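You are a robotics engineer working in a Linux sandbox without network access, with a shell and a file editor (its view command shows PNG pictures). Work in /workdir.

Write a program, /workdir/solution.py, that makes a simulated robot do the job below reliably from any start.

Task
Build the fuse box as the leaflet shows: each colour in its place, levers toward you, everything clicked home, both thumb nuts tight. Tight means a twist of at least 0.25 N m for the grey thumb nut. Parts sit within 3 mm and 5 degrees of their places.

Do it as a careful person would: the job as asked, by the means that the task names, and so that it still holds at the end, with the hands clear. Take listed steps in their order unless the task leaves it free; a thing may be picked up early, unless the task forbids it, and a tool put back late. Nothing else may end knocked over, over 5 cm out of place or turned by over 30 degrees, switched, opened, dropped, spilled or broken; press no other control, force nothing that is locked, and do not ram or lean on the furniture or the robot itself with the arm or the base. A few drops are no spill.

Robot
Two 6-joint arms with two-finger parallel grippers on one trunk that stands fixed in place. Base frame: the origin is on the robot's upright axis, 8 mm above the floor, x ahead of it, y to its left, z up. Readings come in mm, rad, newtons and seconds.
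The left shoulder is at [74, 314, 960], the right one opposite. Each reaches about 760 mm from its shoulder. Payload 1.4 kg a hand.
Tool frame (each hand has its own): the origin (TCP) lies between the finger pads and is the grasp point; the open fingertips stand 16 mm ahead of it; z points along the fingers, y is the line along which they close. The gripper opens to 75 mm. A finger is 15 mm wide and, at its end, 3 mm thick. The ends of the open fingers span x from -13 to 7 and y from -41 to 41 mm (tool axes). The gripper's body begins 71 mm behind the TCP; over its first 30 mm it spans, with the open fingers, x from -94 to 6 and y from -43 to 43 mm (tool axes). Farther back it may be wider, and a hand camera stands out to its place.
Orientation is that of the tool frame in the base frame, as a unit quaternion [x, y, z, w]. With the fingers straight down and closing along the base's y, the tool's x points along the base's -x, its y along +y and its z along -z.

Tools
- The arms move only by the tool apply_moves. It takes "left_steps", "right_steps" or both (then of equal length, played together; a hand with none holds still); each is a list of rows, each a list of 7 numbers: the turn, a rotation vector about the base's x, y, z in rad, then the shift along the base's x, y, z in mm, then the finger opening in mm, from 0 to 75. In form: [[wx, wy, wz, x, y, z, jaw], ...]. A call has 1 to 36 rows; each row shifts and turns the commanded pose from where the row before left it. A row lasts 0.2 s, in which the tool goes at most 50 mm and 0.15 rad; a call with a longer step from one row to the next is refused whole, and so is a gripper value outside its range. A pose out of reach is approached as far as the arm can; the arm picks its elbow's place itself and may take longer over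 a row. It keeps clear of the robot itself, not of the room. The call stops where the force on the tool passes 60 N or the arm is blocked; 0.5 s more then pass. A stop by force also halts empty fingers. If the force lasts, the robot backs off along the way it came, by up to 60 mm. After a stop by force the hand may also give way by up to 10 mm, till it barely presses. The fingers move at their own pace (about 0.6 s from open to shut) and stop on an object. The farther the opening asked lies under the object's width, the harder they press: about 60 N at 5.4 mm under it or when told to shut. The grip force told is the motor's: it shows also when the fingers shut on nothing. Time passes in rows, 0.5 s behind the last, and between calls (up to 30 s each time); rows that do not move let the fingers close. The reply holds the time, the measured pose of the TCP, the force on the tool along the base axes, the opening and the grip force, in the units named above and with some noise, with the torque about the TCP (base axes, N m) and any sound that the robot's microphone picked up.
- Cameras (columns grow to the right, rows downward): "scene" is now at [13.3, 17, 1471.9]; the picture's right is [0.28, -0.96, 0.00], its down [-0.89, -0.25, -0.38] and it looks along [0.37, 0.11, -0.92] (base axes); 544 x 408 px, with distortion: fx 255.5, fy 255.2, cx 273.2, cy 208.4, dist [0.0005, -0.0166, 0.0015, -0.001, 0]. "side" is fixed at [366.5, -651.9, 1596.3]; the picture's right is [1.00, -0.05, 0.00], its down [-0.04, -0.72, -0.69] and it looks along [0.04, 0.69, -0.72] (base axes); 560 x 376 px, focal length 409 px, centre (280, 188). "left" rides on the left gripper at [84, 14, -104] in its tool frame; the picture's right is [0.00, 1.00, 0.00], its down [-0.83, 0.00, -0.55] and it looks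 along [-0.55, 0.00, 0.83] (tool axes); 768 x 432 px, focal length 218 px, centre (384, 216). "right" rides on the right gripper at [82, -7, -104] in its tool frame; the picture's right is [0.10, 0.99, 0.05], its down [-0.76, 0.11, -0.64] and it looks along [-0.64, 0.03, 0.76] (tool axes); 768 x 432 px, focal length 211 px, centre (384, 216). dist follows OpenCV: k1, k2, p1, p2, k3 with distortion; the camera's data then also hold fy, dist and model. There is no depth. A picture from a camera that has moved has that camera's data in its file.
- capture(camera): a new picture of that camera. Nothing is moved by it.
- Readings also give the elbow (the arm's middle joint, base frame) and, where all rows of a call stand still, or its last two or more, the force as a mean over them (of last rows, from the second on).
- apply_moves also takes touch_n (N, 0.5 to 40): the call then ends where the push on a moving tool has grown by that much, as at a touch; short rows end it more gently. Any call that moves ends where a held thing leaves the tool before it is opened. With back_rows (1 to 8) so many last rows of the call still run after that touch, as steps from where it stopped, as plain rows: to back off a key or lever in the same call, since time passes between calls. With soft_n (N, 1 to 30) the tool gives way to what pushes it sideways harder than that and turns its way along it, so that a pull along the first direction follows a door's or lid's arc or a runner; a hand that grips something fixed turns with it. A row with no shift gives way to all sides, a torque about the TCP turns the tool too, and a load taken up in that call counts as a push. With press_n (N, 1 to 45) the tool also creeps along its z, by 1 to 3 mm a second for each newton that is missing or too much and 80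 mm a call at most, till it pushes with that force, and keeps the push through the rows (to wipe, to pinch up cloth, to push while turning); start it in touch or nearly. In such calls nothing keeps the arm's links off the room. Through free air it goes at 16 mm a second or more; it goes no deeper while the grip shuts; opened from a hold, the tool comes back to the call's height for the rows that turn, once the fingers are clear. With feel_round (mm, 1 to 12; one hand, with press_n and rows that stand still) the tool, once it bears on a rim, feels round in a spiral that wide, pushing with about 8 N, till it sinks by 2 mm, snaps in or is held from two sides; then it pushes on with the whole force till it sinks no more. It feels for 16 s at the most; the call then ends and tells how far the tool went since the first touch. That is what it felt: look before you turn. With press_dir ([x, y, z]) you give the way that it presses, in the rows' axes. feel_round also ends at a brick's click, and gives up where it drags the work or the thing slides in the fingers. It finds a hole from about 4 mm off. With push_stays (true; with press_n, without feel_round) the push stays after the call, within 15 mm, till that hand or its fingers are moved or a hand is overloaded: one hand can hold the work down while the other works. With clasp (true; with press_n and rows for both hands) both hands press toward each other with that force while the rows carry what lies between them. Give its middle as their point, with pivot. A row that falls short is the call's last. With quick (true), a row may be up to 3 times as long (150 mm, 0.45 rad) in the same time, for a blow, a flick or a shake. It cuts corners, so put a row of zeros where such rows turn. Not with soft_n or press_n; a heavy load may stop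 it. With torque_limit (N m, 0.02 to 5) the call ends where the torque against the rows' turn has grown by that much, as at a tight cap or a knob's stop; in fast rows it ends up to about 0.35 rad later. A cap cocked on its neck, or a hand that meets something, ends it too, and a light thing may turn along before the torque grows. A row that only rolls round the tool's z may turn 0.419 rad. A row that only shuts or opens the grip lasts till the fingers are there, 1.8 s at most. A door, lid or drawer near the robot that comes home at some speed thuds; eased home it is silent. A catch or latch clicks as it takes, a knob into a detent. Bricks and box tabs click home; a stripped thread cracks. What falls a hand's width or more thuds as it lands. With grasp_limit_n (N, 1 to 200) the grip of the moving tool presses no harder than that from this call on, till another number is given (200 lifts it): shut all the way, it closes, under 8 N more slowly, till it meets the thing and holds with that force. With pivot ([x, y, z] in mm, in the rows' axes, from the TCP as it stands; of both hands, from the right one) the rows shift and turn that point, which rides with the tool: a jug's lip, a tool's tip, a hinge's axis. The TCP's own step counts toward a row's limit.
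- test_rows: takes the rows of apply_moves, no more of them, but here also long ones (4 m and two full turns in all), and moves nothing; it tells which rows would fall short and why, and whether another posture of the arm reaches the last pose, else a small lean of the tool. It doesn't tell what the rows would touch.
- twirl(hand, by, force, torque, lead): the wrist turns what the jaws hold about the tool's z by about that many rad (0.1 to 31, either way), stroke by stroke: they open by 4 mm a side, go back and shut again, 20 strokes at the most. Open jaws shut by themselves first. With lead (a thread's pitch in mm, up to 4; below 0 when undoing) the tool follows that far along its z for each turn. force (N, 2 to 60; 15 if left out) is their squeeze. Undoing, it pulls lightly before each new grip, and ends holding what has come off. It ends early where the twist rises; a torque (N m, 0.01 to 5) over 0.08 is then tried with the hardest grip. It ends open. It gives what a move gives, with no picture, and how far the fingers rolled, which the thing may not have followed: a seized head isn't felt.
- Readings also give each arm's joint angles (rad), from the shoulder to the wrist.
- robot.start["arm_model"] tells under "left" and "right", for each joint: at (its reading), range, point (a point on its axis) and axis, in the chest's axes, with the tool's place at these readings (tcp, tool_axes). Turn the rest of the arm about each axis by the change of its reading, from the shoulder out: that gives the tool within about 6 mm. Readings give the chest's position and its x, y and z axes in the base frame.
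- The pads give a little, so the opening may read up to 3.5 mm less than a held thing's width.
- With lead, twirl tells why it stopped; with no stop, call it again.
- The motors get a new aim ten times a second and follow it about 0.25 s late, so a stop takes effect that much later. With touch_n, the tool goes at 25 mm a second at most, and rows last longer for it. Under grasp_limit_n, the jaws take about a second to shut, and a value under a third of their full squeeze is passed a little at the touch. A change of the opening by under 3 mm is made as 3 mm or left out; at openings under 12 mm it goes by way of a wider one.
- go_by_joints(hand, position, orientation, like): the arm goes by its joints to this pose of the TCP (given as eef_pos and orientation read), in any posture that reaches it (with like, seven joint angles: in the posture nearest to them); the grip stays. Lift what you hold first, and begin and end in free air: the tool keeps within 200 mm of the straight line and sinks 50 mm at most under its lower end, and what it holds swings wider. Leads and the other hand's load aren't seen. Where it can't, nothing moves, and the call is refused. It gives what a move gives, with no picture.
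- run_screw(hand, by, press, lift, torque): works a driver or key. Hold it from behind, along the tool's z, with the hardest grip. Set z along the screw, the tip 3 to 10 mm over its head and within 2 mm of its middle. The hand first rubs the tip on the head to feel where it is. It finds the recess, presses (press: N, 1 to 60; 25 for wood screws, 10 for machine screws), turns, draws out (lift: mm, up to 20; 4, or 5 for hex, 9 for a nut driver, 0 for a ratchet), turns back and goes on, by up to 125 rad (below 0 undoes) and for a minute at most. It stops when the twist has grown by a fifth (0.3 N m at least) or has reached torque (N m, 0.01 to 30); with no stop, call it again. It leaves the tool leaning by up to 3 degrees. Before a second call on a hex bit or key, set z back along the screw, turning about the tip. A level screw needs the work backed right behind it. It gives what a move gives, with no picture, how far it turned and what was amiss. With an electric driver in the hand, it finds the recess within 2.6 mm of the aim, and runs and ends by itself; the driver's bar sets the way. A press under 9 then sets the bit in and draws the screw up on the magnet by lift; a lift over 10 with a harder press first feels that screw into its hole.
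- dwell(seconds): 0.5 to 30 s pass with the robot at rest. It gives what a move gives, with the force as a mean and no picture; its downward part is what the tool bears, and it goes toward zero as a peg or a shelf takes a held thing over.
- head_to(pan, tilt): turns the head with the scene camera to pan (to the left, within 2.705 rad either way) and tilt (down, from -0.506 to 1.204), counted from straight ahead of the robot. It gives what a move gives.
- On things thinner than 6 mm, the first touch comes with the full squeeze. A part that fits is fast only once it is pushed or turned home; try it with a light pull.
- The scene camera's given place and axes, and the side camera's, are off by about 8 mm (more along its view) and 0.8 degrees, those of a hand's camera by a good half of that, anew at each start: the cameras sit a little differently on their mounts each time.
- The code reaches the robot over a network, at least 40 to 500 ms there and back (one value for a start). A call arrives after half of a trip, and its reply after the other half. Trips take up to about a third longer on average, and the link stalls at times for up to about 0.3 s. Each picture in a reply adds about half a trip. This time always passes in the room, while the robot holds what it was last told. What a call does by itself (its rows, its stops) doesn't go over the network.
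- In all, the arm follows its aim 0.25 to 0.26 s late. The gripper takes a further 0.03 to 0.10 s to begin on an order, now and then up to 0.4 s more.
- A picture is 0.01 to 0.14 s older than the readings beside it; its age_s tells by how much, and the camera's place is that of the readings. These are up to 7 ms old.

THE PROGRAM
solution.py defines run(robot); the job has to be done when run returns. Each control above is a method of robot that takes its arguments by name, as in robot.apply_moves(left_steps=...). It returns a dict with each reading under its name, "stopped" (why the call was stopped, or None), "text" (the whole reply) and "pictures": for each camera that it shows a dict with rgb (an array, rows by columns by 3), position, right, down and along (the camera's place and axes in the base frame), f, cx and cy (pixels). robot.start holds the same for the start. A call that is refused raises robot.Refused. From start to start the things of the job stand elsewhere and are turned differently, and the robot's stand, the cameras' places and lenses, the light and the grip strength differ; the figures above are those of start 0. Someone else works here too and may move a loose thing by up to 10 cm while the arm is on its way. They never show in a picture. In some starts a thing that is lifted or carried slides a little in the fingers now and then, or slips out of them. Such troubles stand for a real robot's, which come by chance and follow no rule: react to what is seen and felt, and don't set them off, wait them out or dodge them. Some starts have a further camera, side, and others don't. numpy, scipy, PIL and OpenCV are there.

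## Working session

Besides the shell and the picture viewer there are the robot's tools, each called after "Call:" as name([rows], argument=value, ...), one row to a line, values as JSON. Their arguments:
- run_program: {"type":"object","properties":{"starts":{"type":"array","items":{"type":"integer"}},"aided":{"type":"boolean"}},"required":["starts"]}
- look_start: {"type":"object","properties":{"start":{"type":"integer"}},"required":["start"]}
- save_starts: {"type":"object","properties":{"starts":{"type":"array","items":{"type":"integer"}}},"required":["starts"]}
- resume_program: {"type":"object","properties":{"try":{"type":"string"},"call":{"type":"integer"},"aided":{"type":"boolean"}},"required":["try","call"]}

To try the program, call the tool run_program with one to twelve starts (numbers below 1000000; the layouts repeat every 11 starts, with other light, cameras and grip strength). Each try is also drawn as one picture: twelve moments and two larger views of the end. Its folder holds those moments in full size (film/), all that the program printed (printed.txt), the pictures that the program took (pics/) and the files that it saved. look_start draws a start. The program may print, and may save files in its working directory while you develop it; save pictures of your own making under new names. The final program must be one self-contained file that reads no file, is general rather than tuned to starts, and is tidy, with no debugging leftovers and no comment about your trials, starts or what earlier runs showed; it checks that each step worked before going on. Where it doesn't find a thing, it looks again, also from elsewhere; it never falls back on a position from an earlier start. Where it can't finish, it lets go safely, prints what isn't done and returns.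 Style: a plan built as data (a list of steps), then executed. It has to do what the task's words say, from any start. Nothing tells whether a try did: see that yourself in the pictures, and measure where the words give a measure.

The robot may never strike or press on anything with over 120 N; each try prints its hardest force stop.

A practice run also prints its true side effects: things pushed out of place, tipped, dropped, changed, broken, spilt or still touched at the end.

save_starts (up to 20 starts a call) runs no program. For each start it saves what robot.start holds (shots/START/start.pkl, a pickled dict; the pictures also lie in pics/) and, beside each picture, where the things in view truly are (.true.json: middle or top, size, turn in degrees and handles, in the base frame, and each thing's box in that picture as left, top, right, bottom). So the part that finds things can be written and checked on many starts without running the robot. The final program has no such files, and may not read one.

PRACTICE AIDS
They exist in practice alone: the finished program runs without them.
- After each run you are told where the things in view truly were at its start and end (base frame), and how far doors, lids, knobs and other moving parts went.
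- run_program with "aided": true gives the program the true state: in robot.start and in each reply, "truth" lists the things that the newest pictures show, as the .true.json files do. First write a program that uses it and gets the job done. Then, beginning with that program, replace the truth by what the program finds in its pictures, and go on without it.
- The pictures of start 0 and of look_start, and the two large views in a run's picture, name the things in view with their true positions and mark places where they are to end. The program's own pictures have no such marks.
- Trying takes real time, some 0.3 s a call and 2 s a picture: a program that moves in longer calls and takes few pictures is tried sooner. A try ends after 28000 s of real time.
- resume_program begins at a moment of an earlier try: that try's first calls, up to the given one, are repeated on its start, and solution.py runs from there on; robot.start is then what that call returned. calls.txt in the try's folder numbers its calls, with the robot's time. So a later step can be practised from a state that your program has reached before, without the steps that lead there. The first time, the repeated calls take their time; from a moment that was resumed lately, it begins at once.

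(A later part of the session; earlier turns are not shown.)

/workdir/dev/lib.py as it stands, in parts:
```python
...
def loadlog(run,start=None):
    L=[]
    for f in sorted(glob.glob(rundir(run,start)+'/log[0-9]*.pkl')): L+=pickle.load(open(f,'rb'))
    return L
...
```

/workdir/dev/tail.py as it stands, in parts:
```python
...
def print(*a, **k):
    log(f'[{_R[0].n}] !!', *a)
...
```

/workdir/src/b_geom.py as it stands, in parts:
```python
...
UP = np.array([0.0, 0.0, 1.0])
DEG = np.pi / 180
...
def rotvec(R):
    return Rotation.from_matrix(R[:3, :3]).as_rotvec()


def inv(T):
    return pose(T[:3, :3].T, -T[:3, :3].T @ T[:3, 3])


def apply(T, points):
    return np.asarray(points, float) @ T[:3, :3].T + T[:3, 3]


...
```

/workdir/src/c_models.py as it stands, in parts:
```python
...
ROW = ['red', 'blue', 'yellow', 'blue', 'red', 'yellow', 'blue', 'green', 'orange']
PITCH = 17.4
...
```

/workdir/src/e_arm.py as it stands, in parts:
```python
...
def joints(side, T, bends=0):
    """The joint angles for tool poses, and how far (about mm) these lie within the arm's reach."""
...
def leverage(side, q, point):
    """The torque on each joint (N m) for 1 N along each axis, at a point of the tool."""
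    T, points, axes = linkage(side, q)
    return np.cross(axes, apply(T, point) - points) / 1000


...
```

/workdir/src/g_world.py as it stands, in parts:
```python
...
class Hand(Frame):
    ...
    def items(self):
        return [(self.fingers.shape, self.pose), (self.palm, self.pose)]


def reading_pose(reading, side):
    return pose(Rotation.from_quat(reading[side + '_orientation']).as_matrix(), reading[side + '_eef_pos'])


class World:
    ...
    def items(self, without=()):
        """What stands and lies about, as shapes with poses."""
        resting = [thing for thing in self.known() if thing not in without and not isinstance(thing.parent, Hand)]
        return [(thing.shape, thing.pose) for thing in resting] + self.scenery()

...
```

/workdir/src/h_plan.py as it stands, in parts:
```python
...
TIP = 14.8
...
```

View /workdir/v/a.png

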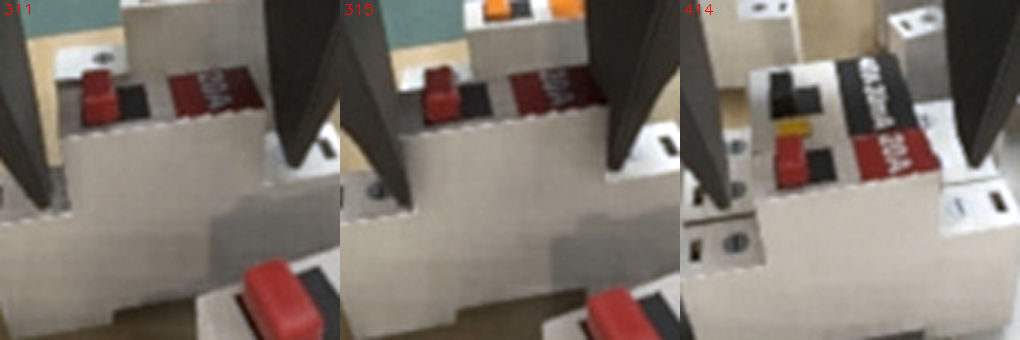

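```bash
cd /workdir; cat > /tmp/t2.py <<'EOF'
def pre(run,st):
    L=loadlog(run,st); rows=[]; lastcap=None; inpress=False; seq=[]
    for i,e in enumerate(L):
        if 'things' in e:
            if seq and seq[-1]['snap'] and 'after' not in seq[-1]: seq[-1]['after']=e
            lastcap=e; inpress=False; continue
        if e['name']!='apply_moves': continue
        kw,r=e['kw'],e['r']; h='left' if 'left_steps' in kw else 'right'; F=np.array(r.get(h+'_mean force',r[h+'_wrist_force']))
        snap=any(w in r['text'].partition('heard')[2] for w in ('snap','click'))
        if (F[2]>12 or snap) and lastcap:
            H=[(k,T) for k,T,n,u,hh in lastcap['things'] if hh and k in ROW]
            if not H: continue
            if not inpress: seq.append(dict(cap=lastcap,k=H[0][0],T=H[0][1],f=0,snap=False)); inpress=True
            seq[-1]['f']=max(seq[-1]['f'],F[2]); seq[-1]['snap']|=snap
    out=[]
    for j,s in enumerate(seq):
        e=s['cap']; B=e['things'][1][1]; c=apply(s['T'],[0,0,35]); tr=lambda e:min((t for t in e['r']['truth']),key=lambda t:np.linalg.norm(t['centre']-c-off))
        R=[t for t in e['r']['truth'] if 'residual' in t['name']]
        fin=[x for x in seq[j:] if x['snap']]
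        if not R or not fin or fin[0]['k']!=s['k'] or 'after' not in fin[0]: continue
        off=R[0]['centre']-apply([T for k,T,*_ in e['things'] if k=='switch'][0],[0,0,35.6])
        a=fin[0]['after']; R2=[t for t in a['r']['truth'] if 'residual' in t['name']]
        if not R2: continue
        t0,t1=tr(e),tr(a); d=(np.array(t0['centre'])-R[0]['centre']-t1['centre']+R2[0]['centre'])@B[:3,:3]; D=inv(B)@s['T']; x=D[0,3]/e['scale']; x-=round(x/PITCH)*PITCH
        out.append(f"{'*' if s['snap'] else '??'}{s['f']:.0f} {d.round().astype(int).tolist()}t{t0['tilt']}y{t0['yaw']-t1['yaw']:.0f} e{x:.1f},{D[2,3]-6.2*e['scale']:.1f},{np.degrees(rotvec(D)[1]):.0f}".replace(', ',','))
    print(st,' | '.join(out))
for s in (33,37,43): pre(25,s)
for s in (23,24,29,31): pre(19,s)
EOF
./q "exec(open('/tmp/t2.py').read())"
```

```text
33 *29 [1,0,1]t0y0 e0.5,1.4,-0 | *29 [-1,0,1]t0y0 e-1.6,1.7,1 | *30 [1,0,1]t0y1 e-0.1,1.1,0 | *26 [-1,0,1]t0y1 e-0.3,0.9,0 | *30 [0,0,0]t1y-1 e0.7,1.6,0 | *26 [2,0,1]t0y-1 e2.1,1.4,-1 | *29 [1,1,1]t0y-1 e1.5,1.5,-0 | *35 [0,-1,1]t0y-1 e0.8,1.6,-0 | *24 [0,0,1]t1y0 e0.0,1.5,1
37 *30 [0,0,1]t0y0 e0.6,1.6,0 | *32 [1,1,1]t1y-1 e0.9,1.5,0 | *32 [1,-1,1]t1y-1 e1.6,1.8,-1 | *32 [0,0,1]t0y0 e-0.2,1.6,0 | *31 [0,0,1]t0y-1 e0.8,1.8,-0 | *36 [0,0,1]t0y-1 e0.0,1.8,0 | *33 [0,0,1]t0y-1 e0.3,1.6,-0 | *32 [0,-1,2]t0y-1 e-0.0,1.8,0 | *11 [-1,0,1]t1y0 e0.0,2.4,-0
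43 *27 [0,0,1]t0y0 e-0.1,1.9,-0 | *30 [1,0,1]t0y-1 e0.3,1.8,-0 | *26 [1,0,1]t0y-1 e0.5,1.7,-0 | *29 [1,1,1]t1y-1 e0.7,1.7,0 | *26 [1,0,1]t1y-1 e0.8,1.8,-0 | *27 [1,0,1]t1y-1 e0.2,1.8,0
23 *17 [1,0,1]t1y0 e-2.6,1.6,2 | *19 [0,0,1]t1y0 e-0.1,1.7,-0 | *14 [-1,0,1]t1y0 e-2.7,1.8,2 | *15 [-1,-1,1]t0y1 e-0.6,1.0,1 | *14 [-1,0,1]t1y1 e-1.9,1.5,1 | *14 [0,0,1]t1y0 e0.7,1.4,-0 | *15 [0,0,1]t0y1 e-0.2,1.5,0 | *21 [0,0,1]t0y0 e-0.1,1.7,0 | *35 [0,-2,1]t1y0 e0.2,1.8,-0
24 *10 [-1,0,1]t1y0 e-0.2,1.5,0 | ??48 [4,0,1]t0y0 e3.3,2.0,0 | *13 [1,0,1]t1y0 e-0.0,1.3,1 | ??47 [6,1,2]t1y-1 e4.9,2.2,1 | *10 [0,0,1]t1y0 e-0.6,1.5,-0 | ??48 [8,-1,2]t1y0 e8.1,2.2,0 | *13 [-1,0,1]t1y1 e0.2,1.2,-1 | ??47 [4,-1,3]t4y1 e3.4,3.3,-2 | *5 [0,0,1]t1y0 e0.0,1.1,-1 | *11 [2,0,2]t0y0 e1.8,2.2,-0 | *12 [0,1,1]t0y0 e-0.0,1.3,0 | *7 [0,0,1]t0y-1 e-0.6,1.5,-0 | *30 [0,-1,1]t1y0 e0.1,1.9,-1
29 *26 [-1,0,1]t0y0 e-1.0,1.7,1 | *28 [0,0,1]t0y0 e-0.9,1.9,1 | *26 [0,0,1]t0y0 e-0.2,1.8,1 | *24 [0,-1,1]t0y0 e-0.7,1.8,1 | *22 [-1,1,1]t0y-1 e-0.8,2.0,1 | *22 [0,0,1]t1y0 e-0.8,2.2,1 | *27 [0,0,1]t0y0 e-0.7,1.8,0 | *27 [-1,0,1]t0y1 e-0.9,1.6,1 | *32 [0,1,1]t1y0 e-1.1,1.9,1
31 ??47 [3,-2,2]t0y0 e2.1,1.6,1 | *33 [0,-1,2]t0y0 e0.1,1.3,-0 | ??47 [6,2,2]t0y0 e5.6,1.7,0 | *29 [0,1,1]t1y1 e-0.1,1.4,-0 | ??49 [4,0,2]t1y0 e3.8,2.1,1 | *33 [0,1,2]t0y0 e-0.0,1.5,0 | *32 [0,0,1]t1y0 e-0.7,1.6,1 | *22 [0,0,2]t0y0 e-0.6,1.4,0 | *28 [0,0,2]t1y0 e-0.0,1.3,0 | *31 [1,0,1]t1y1 e-0.5,1.5,1 | *24 [0,1,1]t1y0 e0.6,1.7,1 | *28 [0,-1,1]t0y1 e-0.4,1.8,1
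```

```bash
cd /workdir; ./q "
L=loadlog(25,41)
for n in (100,150,245,285,296,304,317,325,341,370,399,414):
    e=cap(L,n); print(e['n'],[(t['name'].split()[1],t['centre'],t['yaw'],t['tilt']) for t in e['r']['truth'] if any(w in t['name'] for w in ('resid','earth'))],np.degrees(rotvec(e['things'][1][1])).round(1),round(e['things'][1][3],2), e['scale'].round(3))
at(L,[399],r=60,size=500,cols=2,model=True,point=[447,279,790])
" | sed 's/\.0//g'
```

```text
100 [('earth', [397, 6, 759], -89, 90), ('current', [462, 648, 771], 123, 90)] [ -0.2   0.1 -83.2] 0.5 116
150 [('earth', [396, 216, 800], 97, 1), ('current', [462, 648, 771], 123, 90)] [ -0.1   0.1 -83. ] 0.49 116
248 [('earth', [398, 217, 781], 96, 0), ('current', [462, 648, 771], 123, 90)] [ -0.2   0.1 -83. ] 0.53 116
284 [('earth', [398, 217, 781], 96, 0), ('current', [451, 299, 811], -84, 1)] [ -0.2   0.2 -83.1] 0.53 116
296 [('earth', [398, 217, 781], 96, 0), ('current', [451, 303, 801], -84, 1)] [ -0.2   0.2 -83.1] 0.51 116
304 [('earth', [398, 217, 781], 97, 0), ('current', [451, 303, 799], -84, 0)] [ -0.2   0.2 -83.1] 0.54 116
317 [('earth', [398, 217, 781], 97, 0), ('current', [451, 303, 799], -84, 0)] [ -0.2   0.2 -83.1] 0.53 116
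325 [('earth', [398, 217, 781], 97, 0), ('current', [451, 303, 799], -84, 0)] [ -0.2   0.2 -83. ] 0.49 116
341 [('earth', [398, 217, 781], 97, 0), ('current', [451, 303, 799], -84, 0)] [ -0.2   0.2 -83. ] 0.45 116
370 [('earth', [398, 216, 781], 97, 0), ('current', [451, 303, 799], -84, 0)] [ -0.2   0.2 -82.9] 0.48 116
399 [('earth', [399, 216, 781], 97, 0), ('current', [451, 303, 799], -84, 0)] [ -0.2   0.2 -83. ] 0.51 116
414 [('earth', [398, 216, 781], 97, 0), ('current', [451, 302, 799], -84, 0)] [ -0.2   0.2 -83. ] 0.49 116
```

View /workdir/v/a.png

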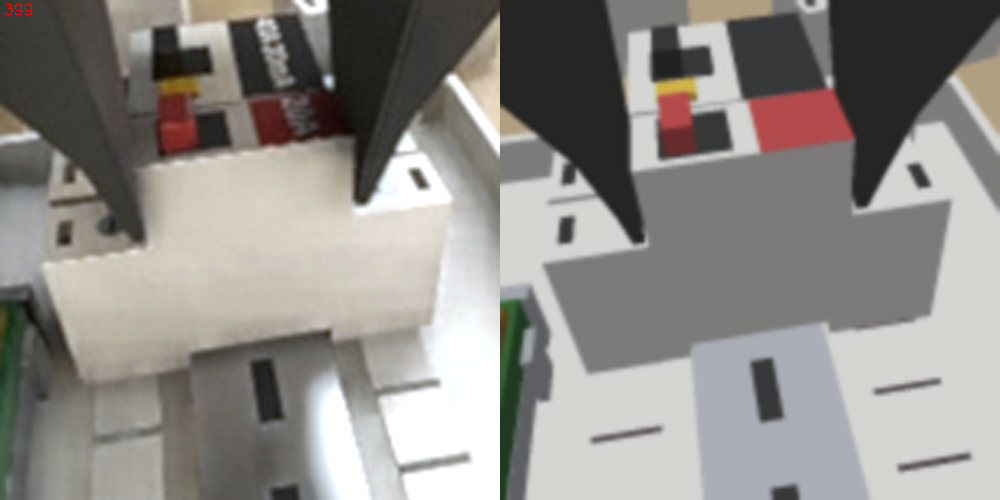

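```bash
cd /workdir; sed -n '/^class Edges/,$p' src/d_see.py; ./q "
L=loadlog(25,41)
for n in (315,317,353,383,399):
    e=cap(L,n); v=eview(e); I=eitems(e); i=[i for i,t in enumerate(e['things']) if t[4]][0]; sh,T=I.pop(i); P=e['hands']['left'][0]@shift(PAD_MIDDLE); s=''
    for a in range(-6,7,1):
        U=P@turn('y',a)@inv(P)@T; E=Edges(Drawing(v,[(sh,U)]+I,v.window([(sh,U)],8)),0,3); A=screws(inv(U)@P)*spread(1.2,1.2); x,_,u=adjust([[E]],[U],np.zeros(6),A@A.T)
        s+=f' {a}>{np.degrees(rotvec(inv(P)@U@twist(x)@inv(T)@P))[1]:.1f}:{u[0]:.2f}'
    print(n,s)
"
```

```text
class Edges:
    """Points on an item's drawn edges, each with the few likeliest places of it in the picture."""

    def __init__(self, drawing, index, reach, spacing=3.0):
        self.view, self.reach = drawing.view, reach
        view = drawing.view
        shape, T = drawing.items[index]
        M = inv(view.pose) @ T
        local = apply(M, shape.corners)
        facing = shape.planes @ inv(M)[:, 3] > 0
        edges = shape.edges[facing[shape.edges[:, 2:]].any(1)]
        a, b = local[edges[:, 0]], local[edges[:, 1]]
        length = np.linalg.norm(np.cross(b - a, unit(a + b)), axis=1) * view.f / np.maximum((a + b)[:, 2] / 2, 60)
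        count = np.maximum(np.round(length / spacing), length > 1.2).astype(int)
        edges = np.repeat(edges, count, axis=0)
        share = (np.arange(len(edges)) - np.repeat(np.cumsum(count) - count, count) + 0.5) / np.repeat(count, count)
        a, b = local[edges[:, 0]], local[edges[:, 1]]
        at = a + share[:, None] * (b - a)
        pixels = view.pixels(at)
        normal = unit(view.pixels(at + 0.01 * unit(b - a)) - pixels)[:, ::-1] * [1, -1]
        sides = [drawing.face_at(pixels + k * 0.6 * normal) - drawing.first[index] for k in (-1, 1)]
        keep = (at[:, 2] > 15) & (pixels > 4).all(1) & (pixels < view.size - 4).all(1) & (sides[0] != sides[1])
        keep &= np.any([side == edges[:, k] for side in sides for k in (2, 3)], axis=0)
        keep = np.flatnonzero(keep)
        if len(keep):
            drawn = slopes(drawing.rgb, pixels[keep] - drawing.low, normal[keep], 4)
            strength = np.linalg.norm(drawn, axis=2)
            clear = strength[:, 3:6].max(1) > np.maximum(0.05, 0.45 * strength[:, 2:7].max(1))
            keep, drawn = keep[clear], drawn[clear]
        self.ends, self.share = edges[keep, :2], share[keep, None]
        self.points = shape.corners[self.ends[:, 0]] * (1 - self.share) + shape.corners[self.ends[:, 1]] * self.share
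        self.normal, self.pixels = normal[keep], pixels[keep]
        self.places = self.trust = np.zeros((0, 3))
        if len(keep):
            self._match(drawn, slopes(view.rgb, self.pixels, self.normal, reach + 4))

    def _match(self, drawn, seen):
        model = drawn[:, 1:-1]
        power = np.einsum('ntc,ntc,t->n', model, model, TAPER)[:, None]

        def likeness(profile):
            parts = np.lib.stride_tricks.sliding_window_view(profile, 7, axis=1)
            energy = np.einsum('ndct,ndct,t->nd', parts, parts, TAPER)
            return np.einsum('ndct,ntc->nd', parts, model * TAPER[:, None]), energy

        def summit(c):
            bend = np.minimum(c[:, :-2] - 2 * c[:, 1:-1] + c[:, 2:], -1e-6)
            return np.clip((c[:, :-2] - c[:, 2:]) / (2 * bend), -0.8, 0.8)

        c, energy = likeness(seen)
        inner = c[:, 1:-1]
        agree = np.clip(inner / np.sqrt(power * (energy[:, 1:-1] + 0.002)), 0, 1)
        trust = agree ** 3 * np.clip(inner / power / 0.5, 0, 1) * np.clip(inner / np.sqrt(power) / 0.15, 0, 1)
        trust *= (inner >= c[:, :-2]) & (inner > c[:, 2:])
        places = np.arange(inner.shape[1]) - inner.shape[1] // 2 + summit(c) - summit(likeness(drawn)[0])
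        best = np.argsort(-trust, axis=1)[:, :max(3, self.reach // 4)]
        self.trust = np.take_along_axis(trust, best, 1)
        self.places = np.take_along_axis(places, best, 1) + (self.pixels * self.normal).sum(1)[:, None]

    def misses(self, T, slack):
        """For a pose of the item: each point's miss, its weight, and its gradient by a twist of the item."""
        M = inv(self.view.pose) @ T
        local = apply(M, self.points)
        depth = np.maximum(local[:, 2:], 5)
        off = self.places - (self.view.pixels(local) * self.normal).sum(1)[:, None]
        odds = self.trust * np.exp(-0.5 * (off / slack) ** 2)
        total = odds.sum(1)
        miss = (odds * off).sum(1) / (total + 1e-9)
        weight = (odds * self.trust).sum(1) / (total + 0.1)
        slope = np.c_[self.normal, -(self.normal * local[:, :2] / depth).sum(1)] * self.view.f / depth @ M[:3, :3]
        return miss, weight, np.c_[slope, np.cross(self.points, slope)]

    def likeliest(self, T, ways):
        """The twist that fits best, out of those made of up to one step along each of the ways (columns)."""
        rates = (self.misses(T, 1)[2] @ ways).astype(np.float32)
        off = (self.places - (self.pixels * self.normal).sum(1)[:, None]).astype(np.float32)
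        some = slice(None, None, len(off) // 250 + 1)
        grid = np.arange(-self.reach - 4, self.reach + 4, 0.5)[:, None, None]
        chance = np.random.default_rng(0)
        steps = chance.uniform(-1, 1, (6000, ways.shape[1])) * chance.uniform(0.3, 1, (6000, 1))
        for slack, size in ((2, 0.08), (1.4, 0.04), (1, 0.02), (0.8, 0)):
            table = (self.trust[some] * np.exp(-0.5 * ((off[some] - grid) / slack) ** 2)).max(2)
            at = np.clip(2 * (steps @ rates[some].T - grid.min()) + 0.5, 0, len(grid) - 1).astype(int)
            best = steps[np.argsort(-np.take_along_axis(table, at, 0).sum(1))[:20]]
            steps = np.vstack([best, np.repeat(best, 40, 0) + chance.normal(size=(800, ways.shape[1])) * size])
        return ways @ best[0]


EDGE_NOISE = 1.2    # px; wide, because neighbouring points of an edge err together


def adjust(edge_sets, poses, expected, covariance):
    """Twists the poses so that the edges (a list for each pose) fall on their places.

    The twists are a priori as expected, within the covariance.  Returns them, the information
    that the pictures hold on them, and for each pose the share of its edges that were found.
    """
    x, prior = np.zeros(6 * len(poses)), np.linalg.inv(covariance)
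    for stage in (1, 0.85, 0.7, 0.55, 0.4, 0.2, 0, 0):
        information, pull, support = np.zeros_like(prior), np.zeros_like(x), np.zeros(len(poses))
        for i, (sets, T) in enumerate(zip(edge_sets, poses)):
            own = slice(6 * i, 6 * i + 6)
            for edges in sets:
                miss, weight, slope = edges.misses(T @ twist(x[own]), 0.7 * (0.85 * edges.reach) ** stage)
                information[own, own] += slope.T @ (slope * weight[:, None]) / EDGE_NOISE ** 2
                pull[own] += slope.T @ (weight * miss) / EDGE_NOISE ** 2
                support[i] += weight.sum() / (sum(len(e.points) for e in sets) + 5)
        x = x + np.linalg.solve(information + prior, pull - prior @ (x - expected))
    return x, information, support
315  -6>-3.7:0.23 -5>-2.7:0.23 -4>-1.9:0.25 -3>-1.6:0.27 -2>-1.6:0.29 -1>-0.9:0.29 0>-0.2:0.30 1>0.7:0.31 2>1.8:0.31 3>2.8:0.31 4>3.6:0.28 5>4.1:0.28 6>3.6:0.27
317  -6>-4.7:0.22 -5>-3.5:0.24 -4>-2.6:0.24 -3>-1.9:0.25 -2>-1.2:0.27 -1>-0.6:0.27 0>0.1:0.28 1>0.8:0.30 2>1.3:0.29 3>2.0:0.28 4>2.8:0.28 5>3.3:0.27 6>4.3:0.26
353  -6>-4.6:0.20 -5>-2.8:0.21 -4>-1.4:0.21 -3>-0.8:0.22 -2>-0.1:0.22 -1>0.2:0.24 0>0.8:0.24 1>1.4:0.25 2>1.9:0.26 3>2.7:0.26 4>3.6:0.26 5>5.7:0.26 6>6.0:0.26
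383  -6>-3.8:0.21 -5>-2.5:0.22 -4>-1.8:0.22 -3>-1.1:0.23 -2>-0.7:0.23 -1>-0.1:0.24 0>0.6:0.26 1>1.4:0.27 2>1.9:0.26 3>2.4:0.25 4>3.1:0.25 5>3.8:0.26 6>4.6:0.24
399  -6>-4.8:0.19 -5>-3.1:0.20 -4>-1.8:0.21 -3>-1.1:0.22 -2>-0.2:0.23 -1>0.4:0.24 0>1.2:0.24 1>1.7:0.25 2>2.2:0.27 3>2.9:0.27 4>3.3:0.26 5>3.8:0.27 6>4.4:0.27
```

```bash
cd /workdir; cat > /tmp/t3.py <<'EOF'
from scipy.optimize import nnls
D=[]
for run,st in [(25,33),(25,37),(25,41),(25,43),(19,23),(19,24),(19,27),(19,29),(19,31)]:
    L=loadlog(run,st); cur=None; prev={}
    for e in L:
        if e['name']!='apply_moves': continue
        kw,r=e['kw'],e['r']; h='left' if 'left_steps' in kw else 'right'; F=np.array(r.get(h+'_mean force',r[h+'_wrist_force'])); T=reading_pose(r,h); dz=np.array(kw[h+'_steps'])[:,5].sum()
        snap=any(w in r['text'].partition('heard')[2] for w in ('snap','click'))
        if dz<0 and F[2]>8 and not snap and h in prev:
            if cur is None: cur=prev[h]
            if F[2]>18:
                J=leverage(h,joints(h,T)[0],[0,0,TIP])
                D.append((st,e['n'],apply(T-cur[0],[0,0,TIP]),-(J*1000*(J[:,2]*(F[2]-cur[1]))[:,None]).T*DEG,F[2]-cur[1]))
        else: cur=None
        prev[h]=(T,F[2])
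ok=[d for d in D if not (d[0]==43 and d[1]>620) and not (d[0]==41 and d[1]>415)]
A=np.vstack([np.c_[d[3],-UP*d[4]] for d in ok]); b=np.concatenate([d[2] for d in ok]); c=nnls(A,b)[0]; print(c.round(3),len(ok))
res={(d[0],d[1]):d[2]-np.c_[d[3],-UP*d[4]]@c for d in D}
R=np.array([res[d[0],d[1]] for d in ok]); print(R.std(0).round(1),np.percentile(np.linalg.norm(R[:,:2],axis=1),[50,90,99,100]).round(1),np.percentile(R[:,2],[0,1,10,50,90,100]).round(1))
print([(k[1],v.round().astype(int).tolist()) for k,v in res.items() if k[0]==43 and k[1]>620 or k[0]==41 and k[1]>415])
print([(k,v.round().astype(int).tolist()) for k,v in res.items() if np.linalg.norm(v)>5.5 and k[0] not in (41,43)][:30])
EOF
./q "exec(open('/tmp/t3.py').read())"
```

```text
[0.    0.03  0.08  0.072 0.429 0.    0.135] 371
[1.2 1.8 1.9] [ 1.3  2.3  3.4 29.7] [-5.4 -4.4 -2.4  0.7  2.4  3.5]
[(422, [7, 0, -2]), (423, [5, -13, -7]), (424, [2, -28, -14]), (475, [2, -2, 0]), (487, [3, -1, 0]), (500, [2, -2, -1]), (514, [2, -3, -2]), (539, [1, -2, 4]), (628, [1, -1, 1]), (629, [1, -2, 1]), (630, [0, -5, -3]), (631, [-1, -7, -4]), (632, [-2, -6, -8]), (633, [-1, -8, -7]), (634, [-2, -9, -7]), (635, [-2, -12, -7]), (636, [-2, -14, -8]), (637, [-2, -25, -20]), (638, [-17, -13, -46])]
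[((23, 722), [0, -3, -5]), ((24, 1597), [-5, -3, 2]), ((27, 830), [8, 29, 3])]
```

```bash
cd /workdir; ./q "
L=loadlog(25,33); calls(L,98,103); calls(L,259,262); calls(L,1043,1052); calls(L,1286,1300)
" | sed 's/hardest press of base, trunk or arm so far/HP/' | cut -c1-190; grep -E "^\[(24[0-9]|25[0-9]|1[01][0-9][0-9]|12[0-9][0-9])\]" -A1 runs/025_start33/trace.txt | cut -c1-130 | grep -v '^--' | head -30
```

```text
98 r 15 [235.3, 238.3, -199.4]  -> [457.8, -261.9, 767.6] F [-4, 0, 1] w 20.0 
99 cap r  base 0.00
100 cap r  base 0.00
101 r 4 [-0.2, -0.0, -17.8]  -> [457.4, -263.5, 759.9] F [0, 1, 21] w 20.2 
102 cap r  base 0.00
103 r 5 [0.6, -7.3, 16.4]  -> [459.2, -272.7, 766.1] F [-1, 0, 0] w 20.0 
259 cap l  | switch [-343.6, 217.8, 18.4] [64.8, -71.2, 66.8] 210 0.48 base 0.00
260 l 35 [-242.7, -336.9, 22.7]  -> [305.8, 218.3, 808.6] F [0, -2, 3] w 42.6 the left forearm leant on something, up to 57 N | HP: 55 N | stopped in row 35 (left hand): the arm was blocked 
261 l 7 [-8.9, -3.8, -1.0]  -> [292.2, 213.4, 804.8] F [0, 0, 1] w 42.6 HP: 55 N
262 cap l  | switch [-56.3, -169.0, -10.3] [0.7, 2.3, 179.4] 219 0.51 base 0.53
1043 l 2 [-0.5, -0.5, -0.5]  -> [527.3, 452.5, 818.3] F [0, 0, 1] w 20.0 HP: 55 N
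1044 l 4 [0.2, 0.0, -18.0]  -> [524.3, 451.7, 799.6] F [6, 0, 2] w 20.0 HP: 55 N
1045 cap l  base 0.29
1046 l 2 [3.2, 0.5, -0.1]  -> [527.2, 452.9, 800.1] F [-6, -1, 0] w 20.0 HP: 55 N
1047 l 2 [0.6, -0.6, -0.3]  -> [528.8, 453.0, 800.1] F [-5, 0, 0] w 20.0 HP: 55 N
1048 l 2 [-0.4, -0.7, -0.3]  -> [529.5, 452.3, 799.6] F [4, 1, 5] w 20.0 HP: 55 N
1049 l 2 [0.0, 0.0, 0.0] {'grasp_limit_n': 200} -> [527.7, 452.5, 800.2] F [8, 2, 4] w 11.8 HP: 55 N | stopped in row 1 (left hand): the force on the tool passed its limit at 60 N (the readi
1050 l 12 [-222.3, -50.6, 22.9]  -> [306.3, 401.6, 823.3] F [2, 0, -1] w 19.6 HP: 55 N
1051 cap l  base 0.27
1052 l 2 [-2.3, 0.2, -4.9]  -> [304.9, 402.7, 818.8] F [1, -2, 1] w 19.6 HP: 55 N
1286 cap r  base 0.53
1287 r 2 [2.1, -2.7, -6.6]  -> [428.8, 52.3, 826.1] F [-1, 0, 1] w 0.0 HP: 55 N
1288 r 3 [0.0, 0.0, -7.0]  -> [428.3, 53.1, 821.4] F [2, 3, 5] w 0.0 HP: 55 N
1289 r 5 [0.0, 0.0, -4.0]  -> [428.3, 53.0, 820.4] F [2, 1, 9] w 0.0 HP: 55 N
1290 r 4 [0.9, -4.3, -6.1]  -> [428.0, 53.4, 819.3] F [-1, -2, 13] w 0.0 HP: 55 N
1291 r 4 [-1.1, -5.4, -6.4]  -> [428.4, 52.5, 818.1] F [-1, -1, 20] w 0.0 HP: 55 N
1292 l 14 [262.7, -211.8, -116.6]  -> [496.0, 293.2, 859.4] F [-2, -1, 0] w 34.1 HP: 55 N
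1293 cap l  base 0.00
1294 cap l  base 0.00
1295 r 4 [0.2, 9.7, 12.5]  -> [429.2, 53.5, 820.3] F [-7, -5, 6] w 0.0 HP: 55 N
1296 r 24 [-204.1, -555.9, 159.6]  -> [226.7, -505.1, 972.4] F [0, -1, 0] w 0.0 HP: 55 N
1297 l 17 [63.2, 160.0, -78.0]  -> [506.2, 302.6, 856.2] F [4, 3, 8] w 35.9 HP: 55 N | stopped in row 15 (left hand): the arm was blocked (hand on something outside); the commanded pose is n
1298 l 16 [56.4, 154.1, -72.7]  -> [566.9, 440.2, 783.7] F [-2, -1, 0] w 36.1 HP: 55 N
1299 l 3 [0.0, 0.0, 0.0]  -> [567.0, 440.2, 783.8] F [-1, -1, 1] w 36.1 HP: 55 N
1300 l 21 [-7.2, 16.0, -5.8]  -> [555.8, 457.7, 777.4] F [-1, 1, 1] w 36.1 HP: 55 N
[246] switch pick c12.8 l at[11,0,65] yy z[-0.9,0.0,-0.4] sk0 lean23
[260] switch lay c0.0 [310.0,200.0]
[1002] nut lay c3.2 [350.0,1.0]
[1014] cover pick c17.2 l at[114,5,53] yx z[0.0,-0.7,-0.7] sk0 lean45
[1024] cover lay c0.0 [430.0,420.0]
[1035] cover pick c5.0 l at[-114,-12,50] yx z[0.0,-0.0,-1.0] sk0 lean0
[1050] !! cover: stopped in row 1 (left hand): the force on the tool passed its limit at 60 N (the readings are from after the sto
[1050] cover pick c5.1 l at[114,-12,52] yx z[0.0,0.3,-1.0] sk0 lean15
[1063] cover fit c0.0
[1065] !! cover: the cover has slid in the fingers
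[1065] cover fit c0.5
   off [-0.1,-0.2,0.1] [-0.0,0.1,0.2] sup 0.59 base [-0.9,3.6,0.2] [-0.1,0.0,0.3]
[1097] strip pick c9.3 r at[0,0,7] yy z[0.0,0.0,-1.0] sk0 lean0
[1117] strip lay c0.0 [310.0,0.0]
[1129] strip pick c1.5 l at[0,0,9] yy z[0.0,0.0,-1.0] sk0 lean0
[1144] strip fit c0.0
   off [-0.2,0.9,0.2] [0.3,0.4,-0.2] sup 0.58 base [-1.5,3.7,0.3] [-0.2,0.2,0.2]
[1246] nut pick c2.0 l at[0,0,12] yy z[-0.1,0.0,-1.0] sk0 lean4
[1256] nut fit c0.0
   off [0.4,-0.1,5.7] [-0.1,-0.1,0.3] sup 0.49 base [-1.4,4.4,0.3] [-0.2,0.2,0.3]
[1296] !! nut: the nut is not where it was
[1296] nut pick c2.5 l at[0,0,12] yy z[-0.4,0.0,-0.9] sk0 lean24
[1298] !! nut: stopped in row 15 (left hand): the arm was blocked (hand on something outside)
[1298] nut pick c3.1 l at[0,0,12] yy z[0.3,0.0,-0.9] sk0 lean20
[1300] !! nut: the left arm fell short
```

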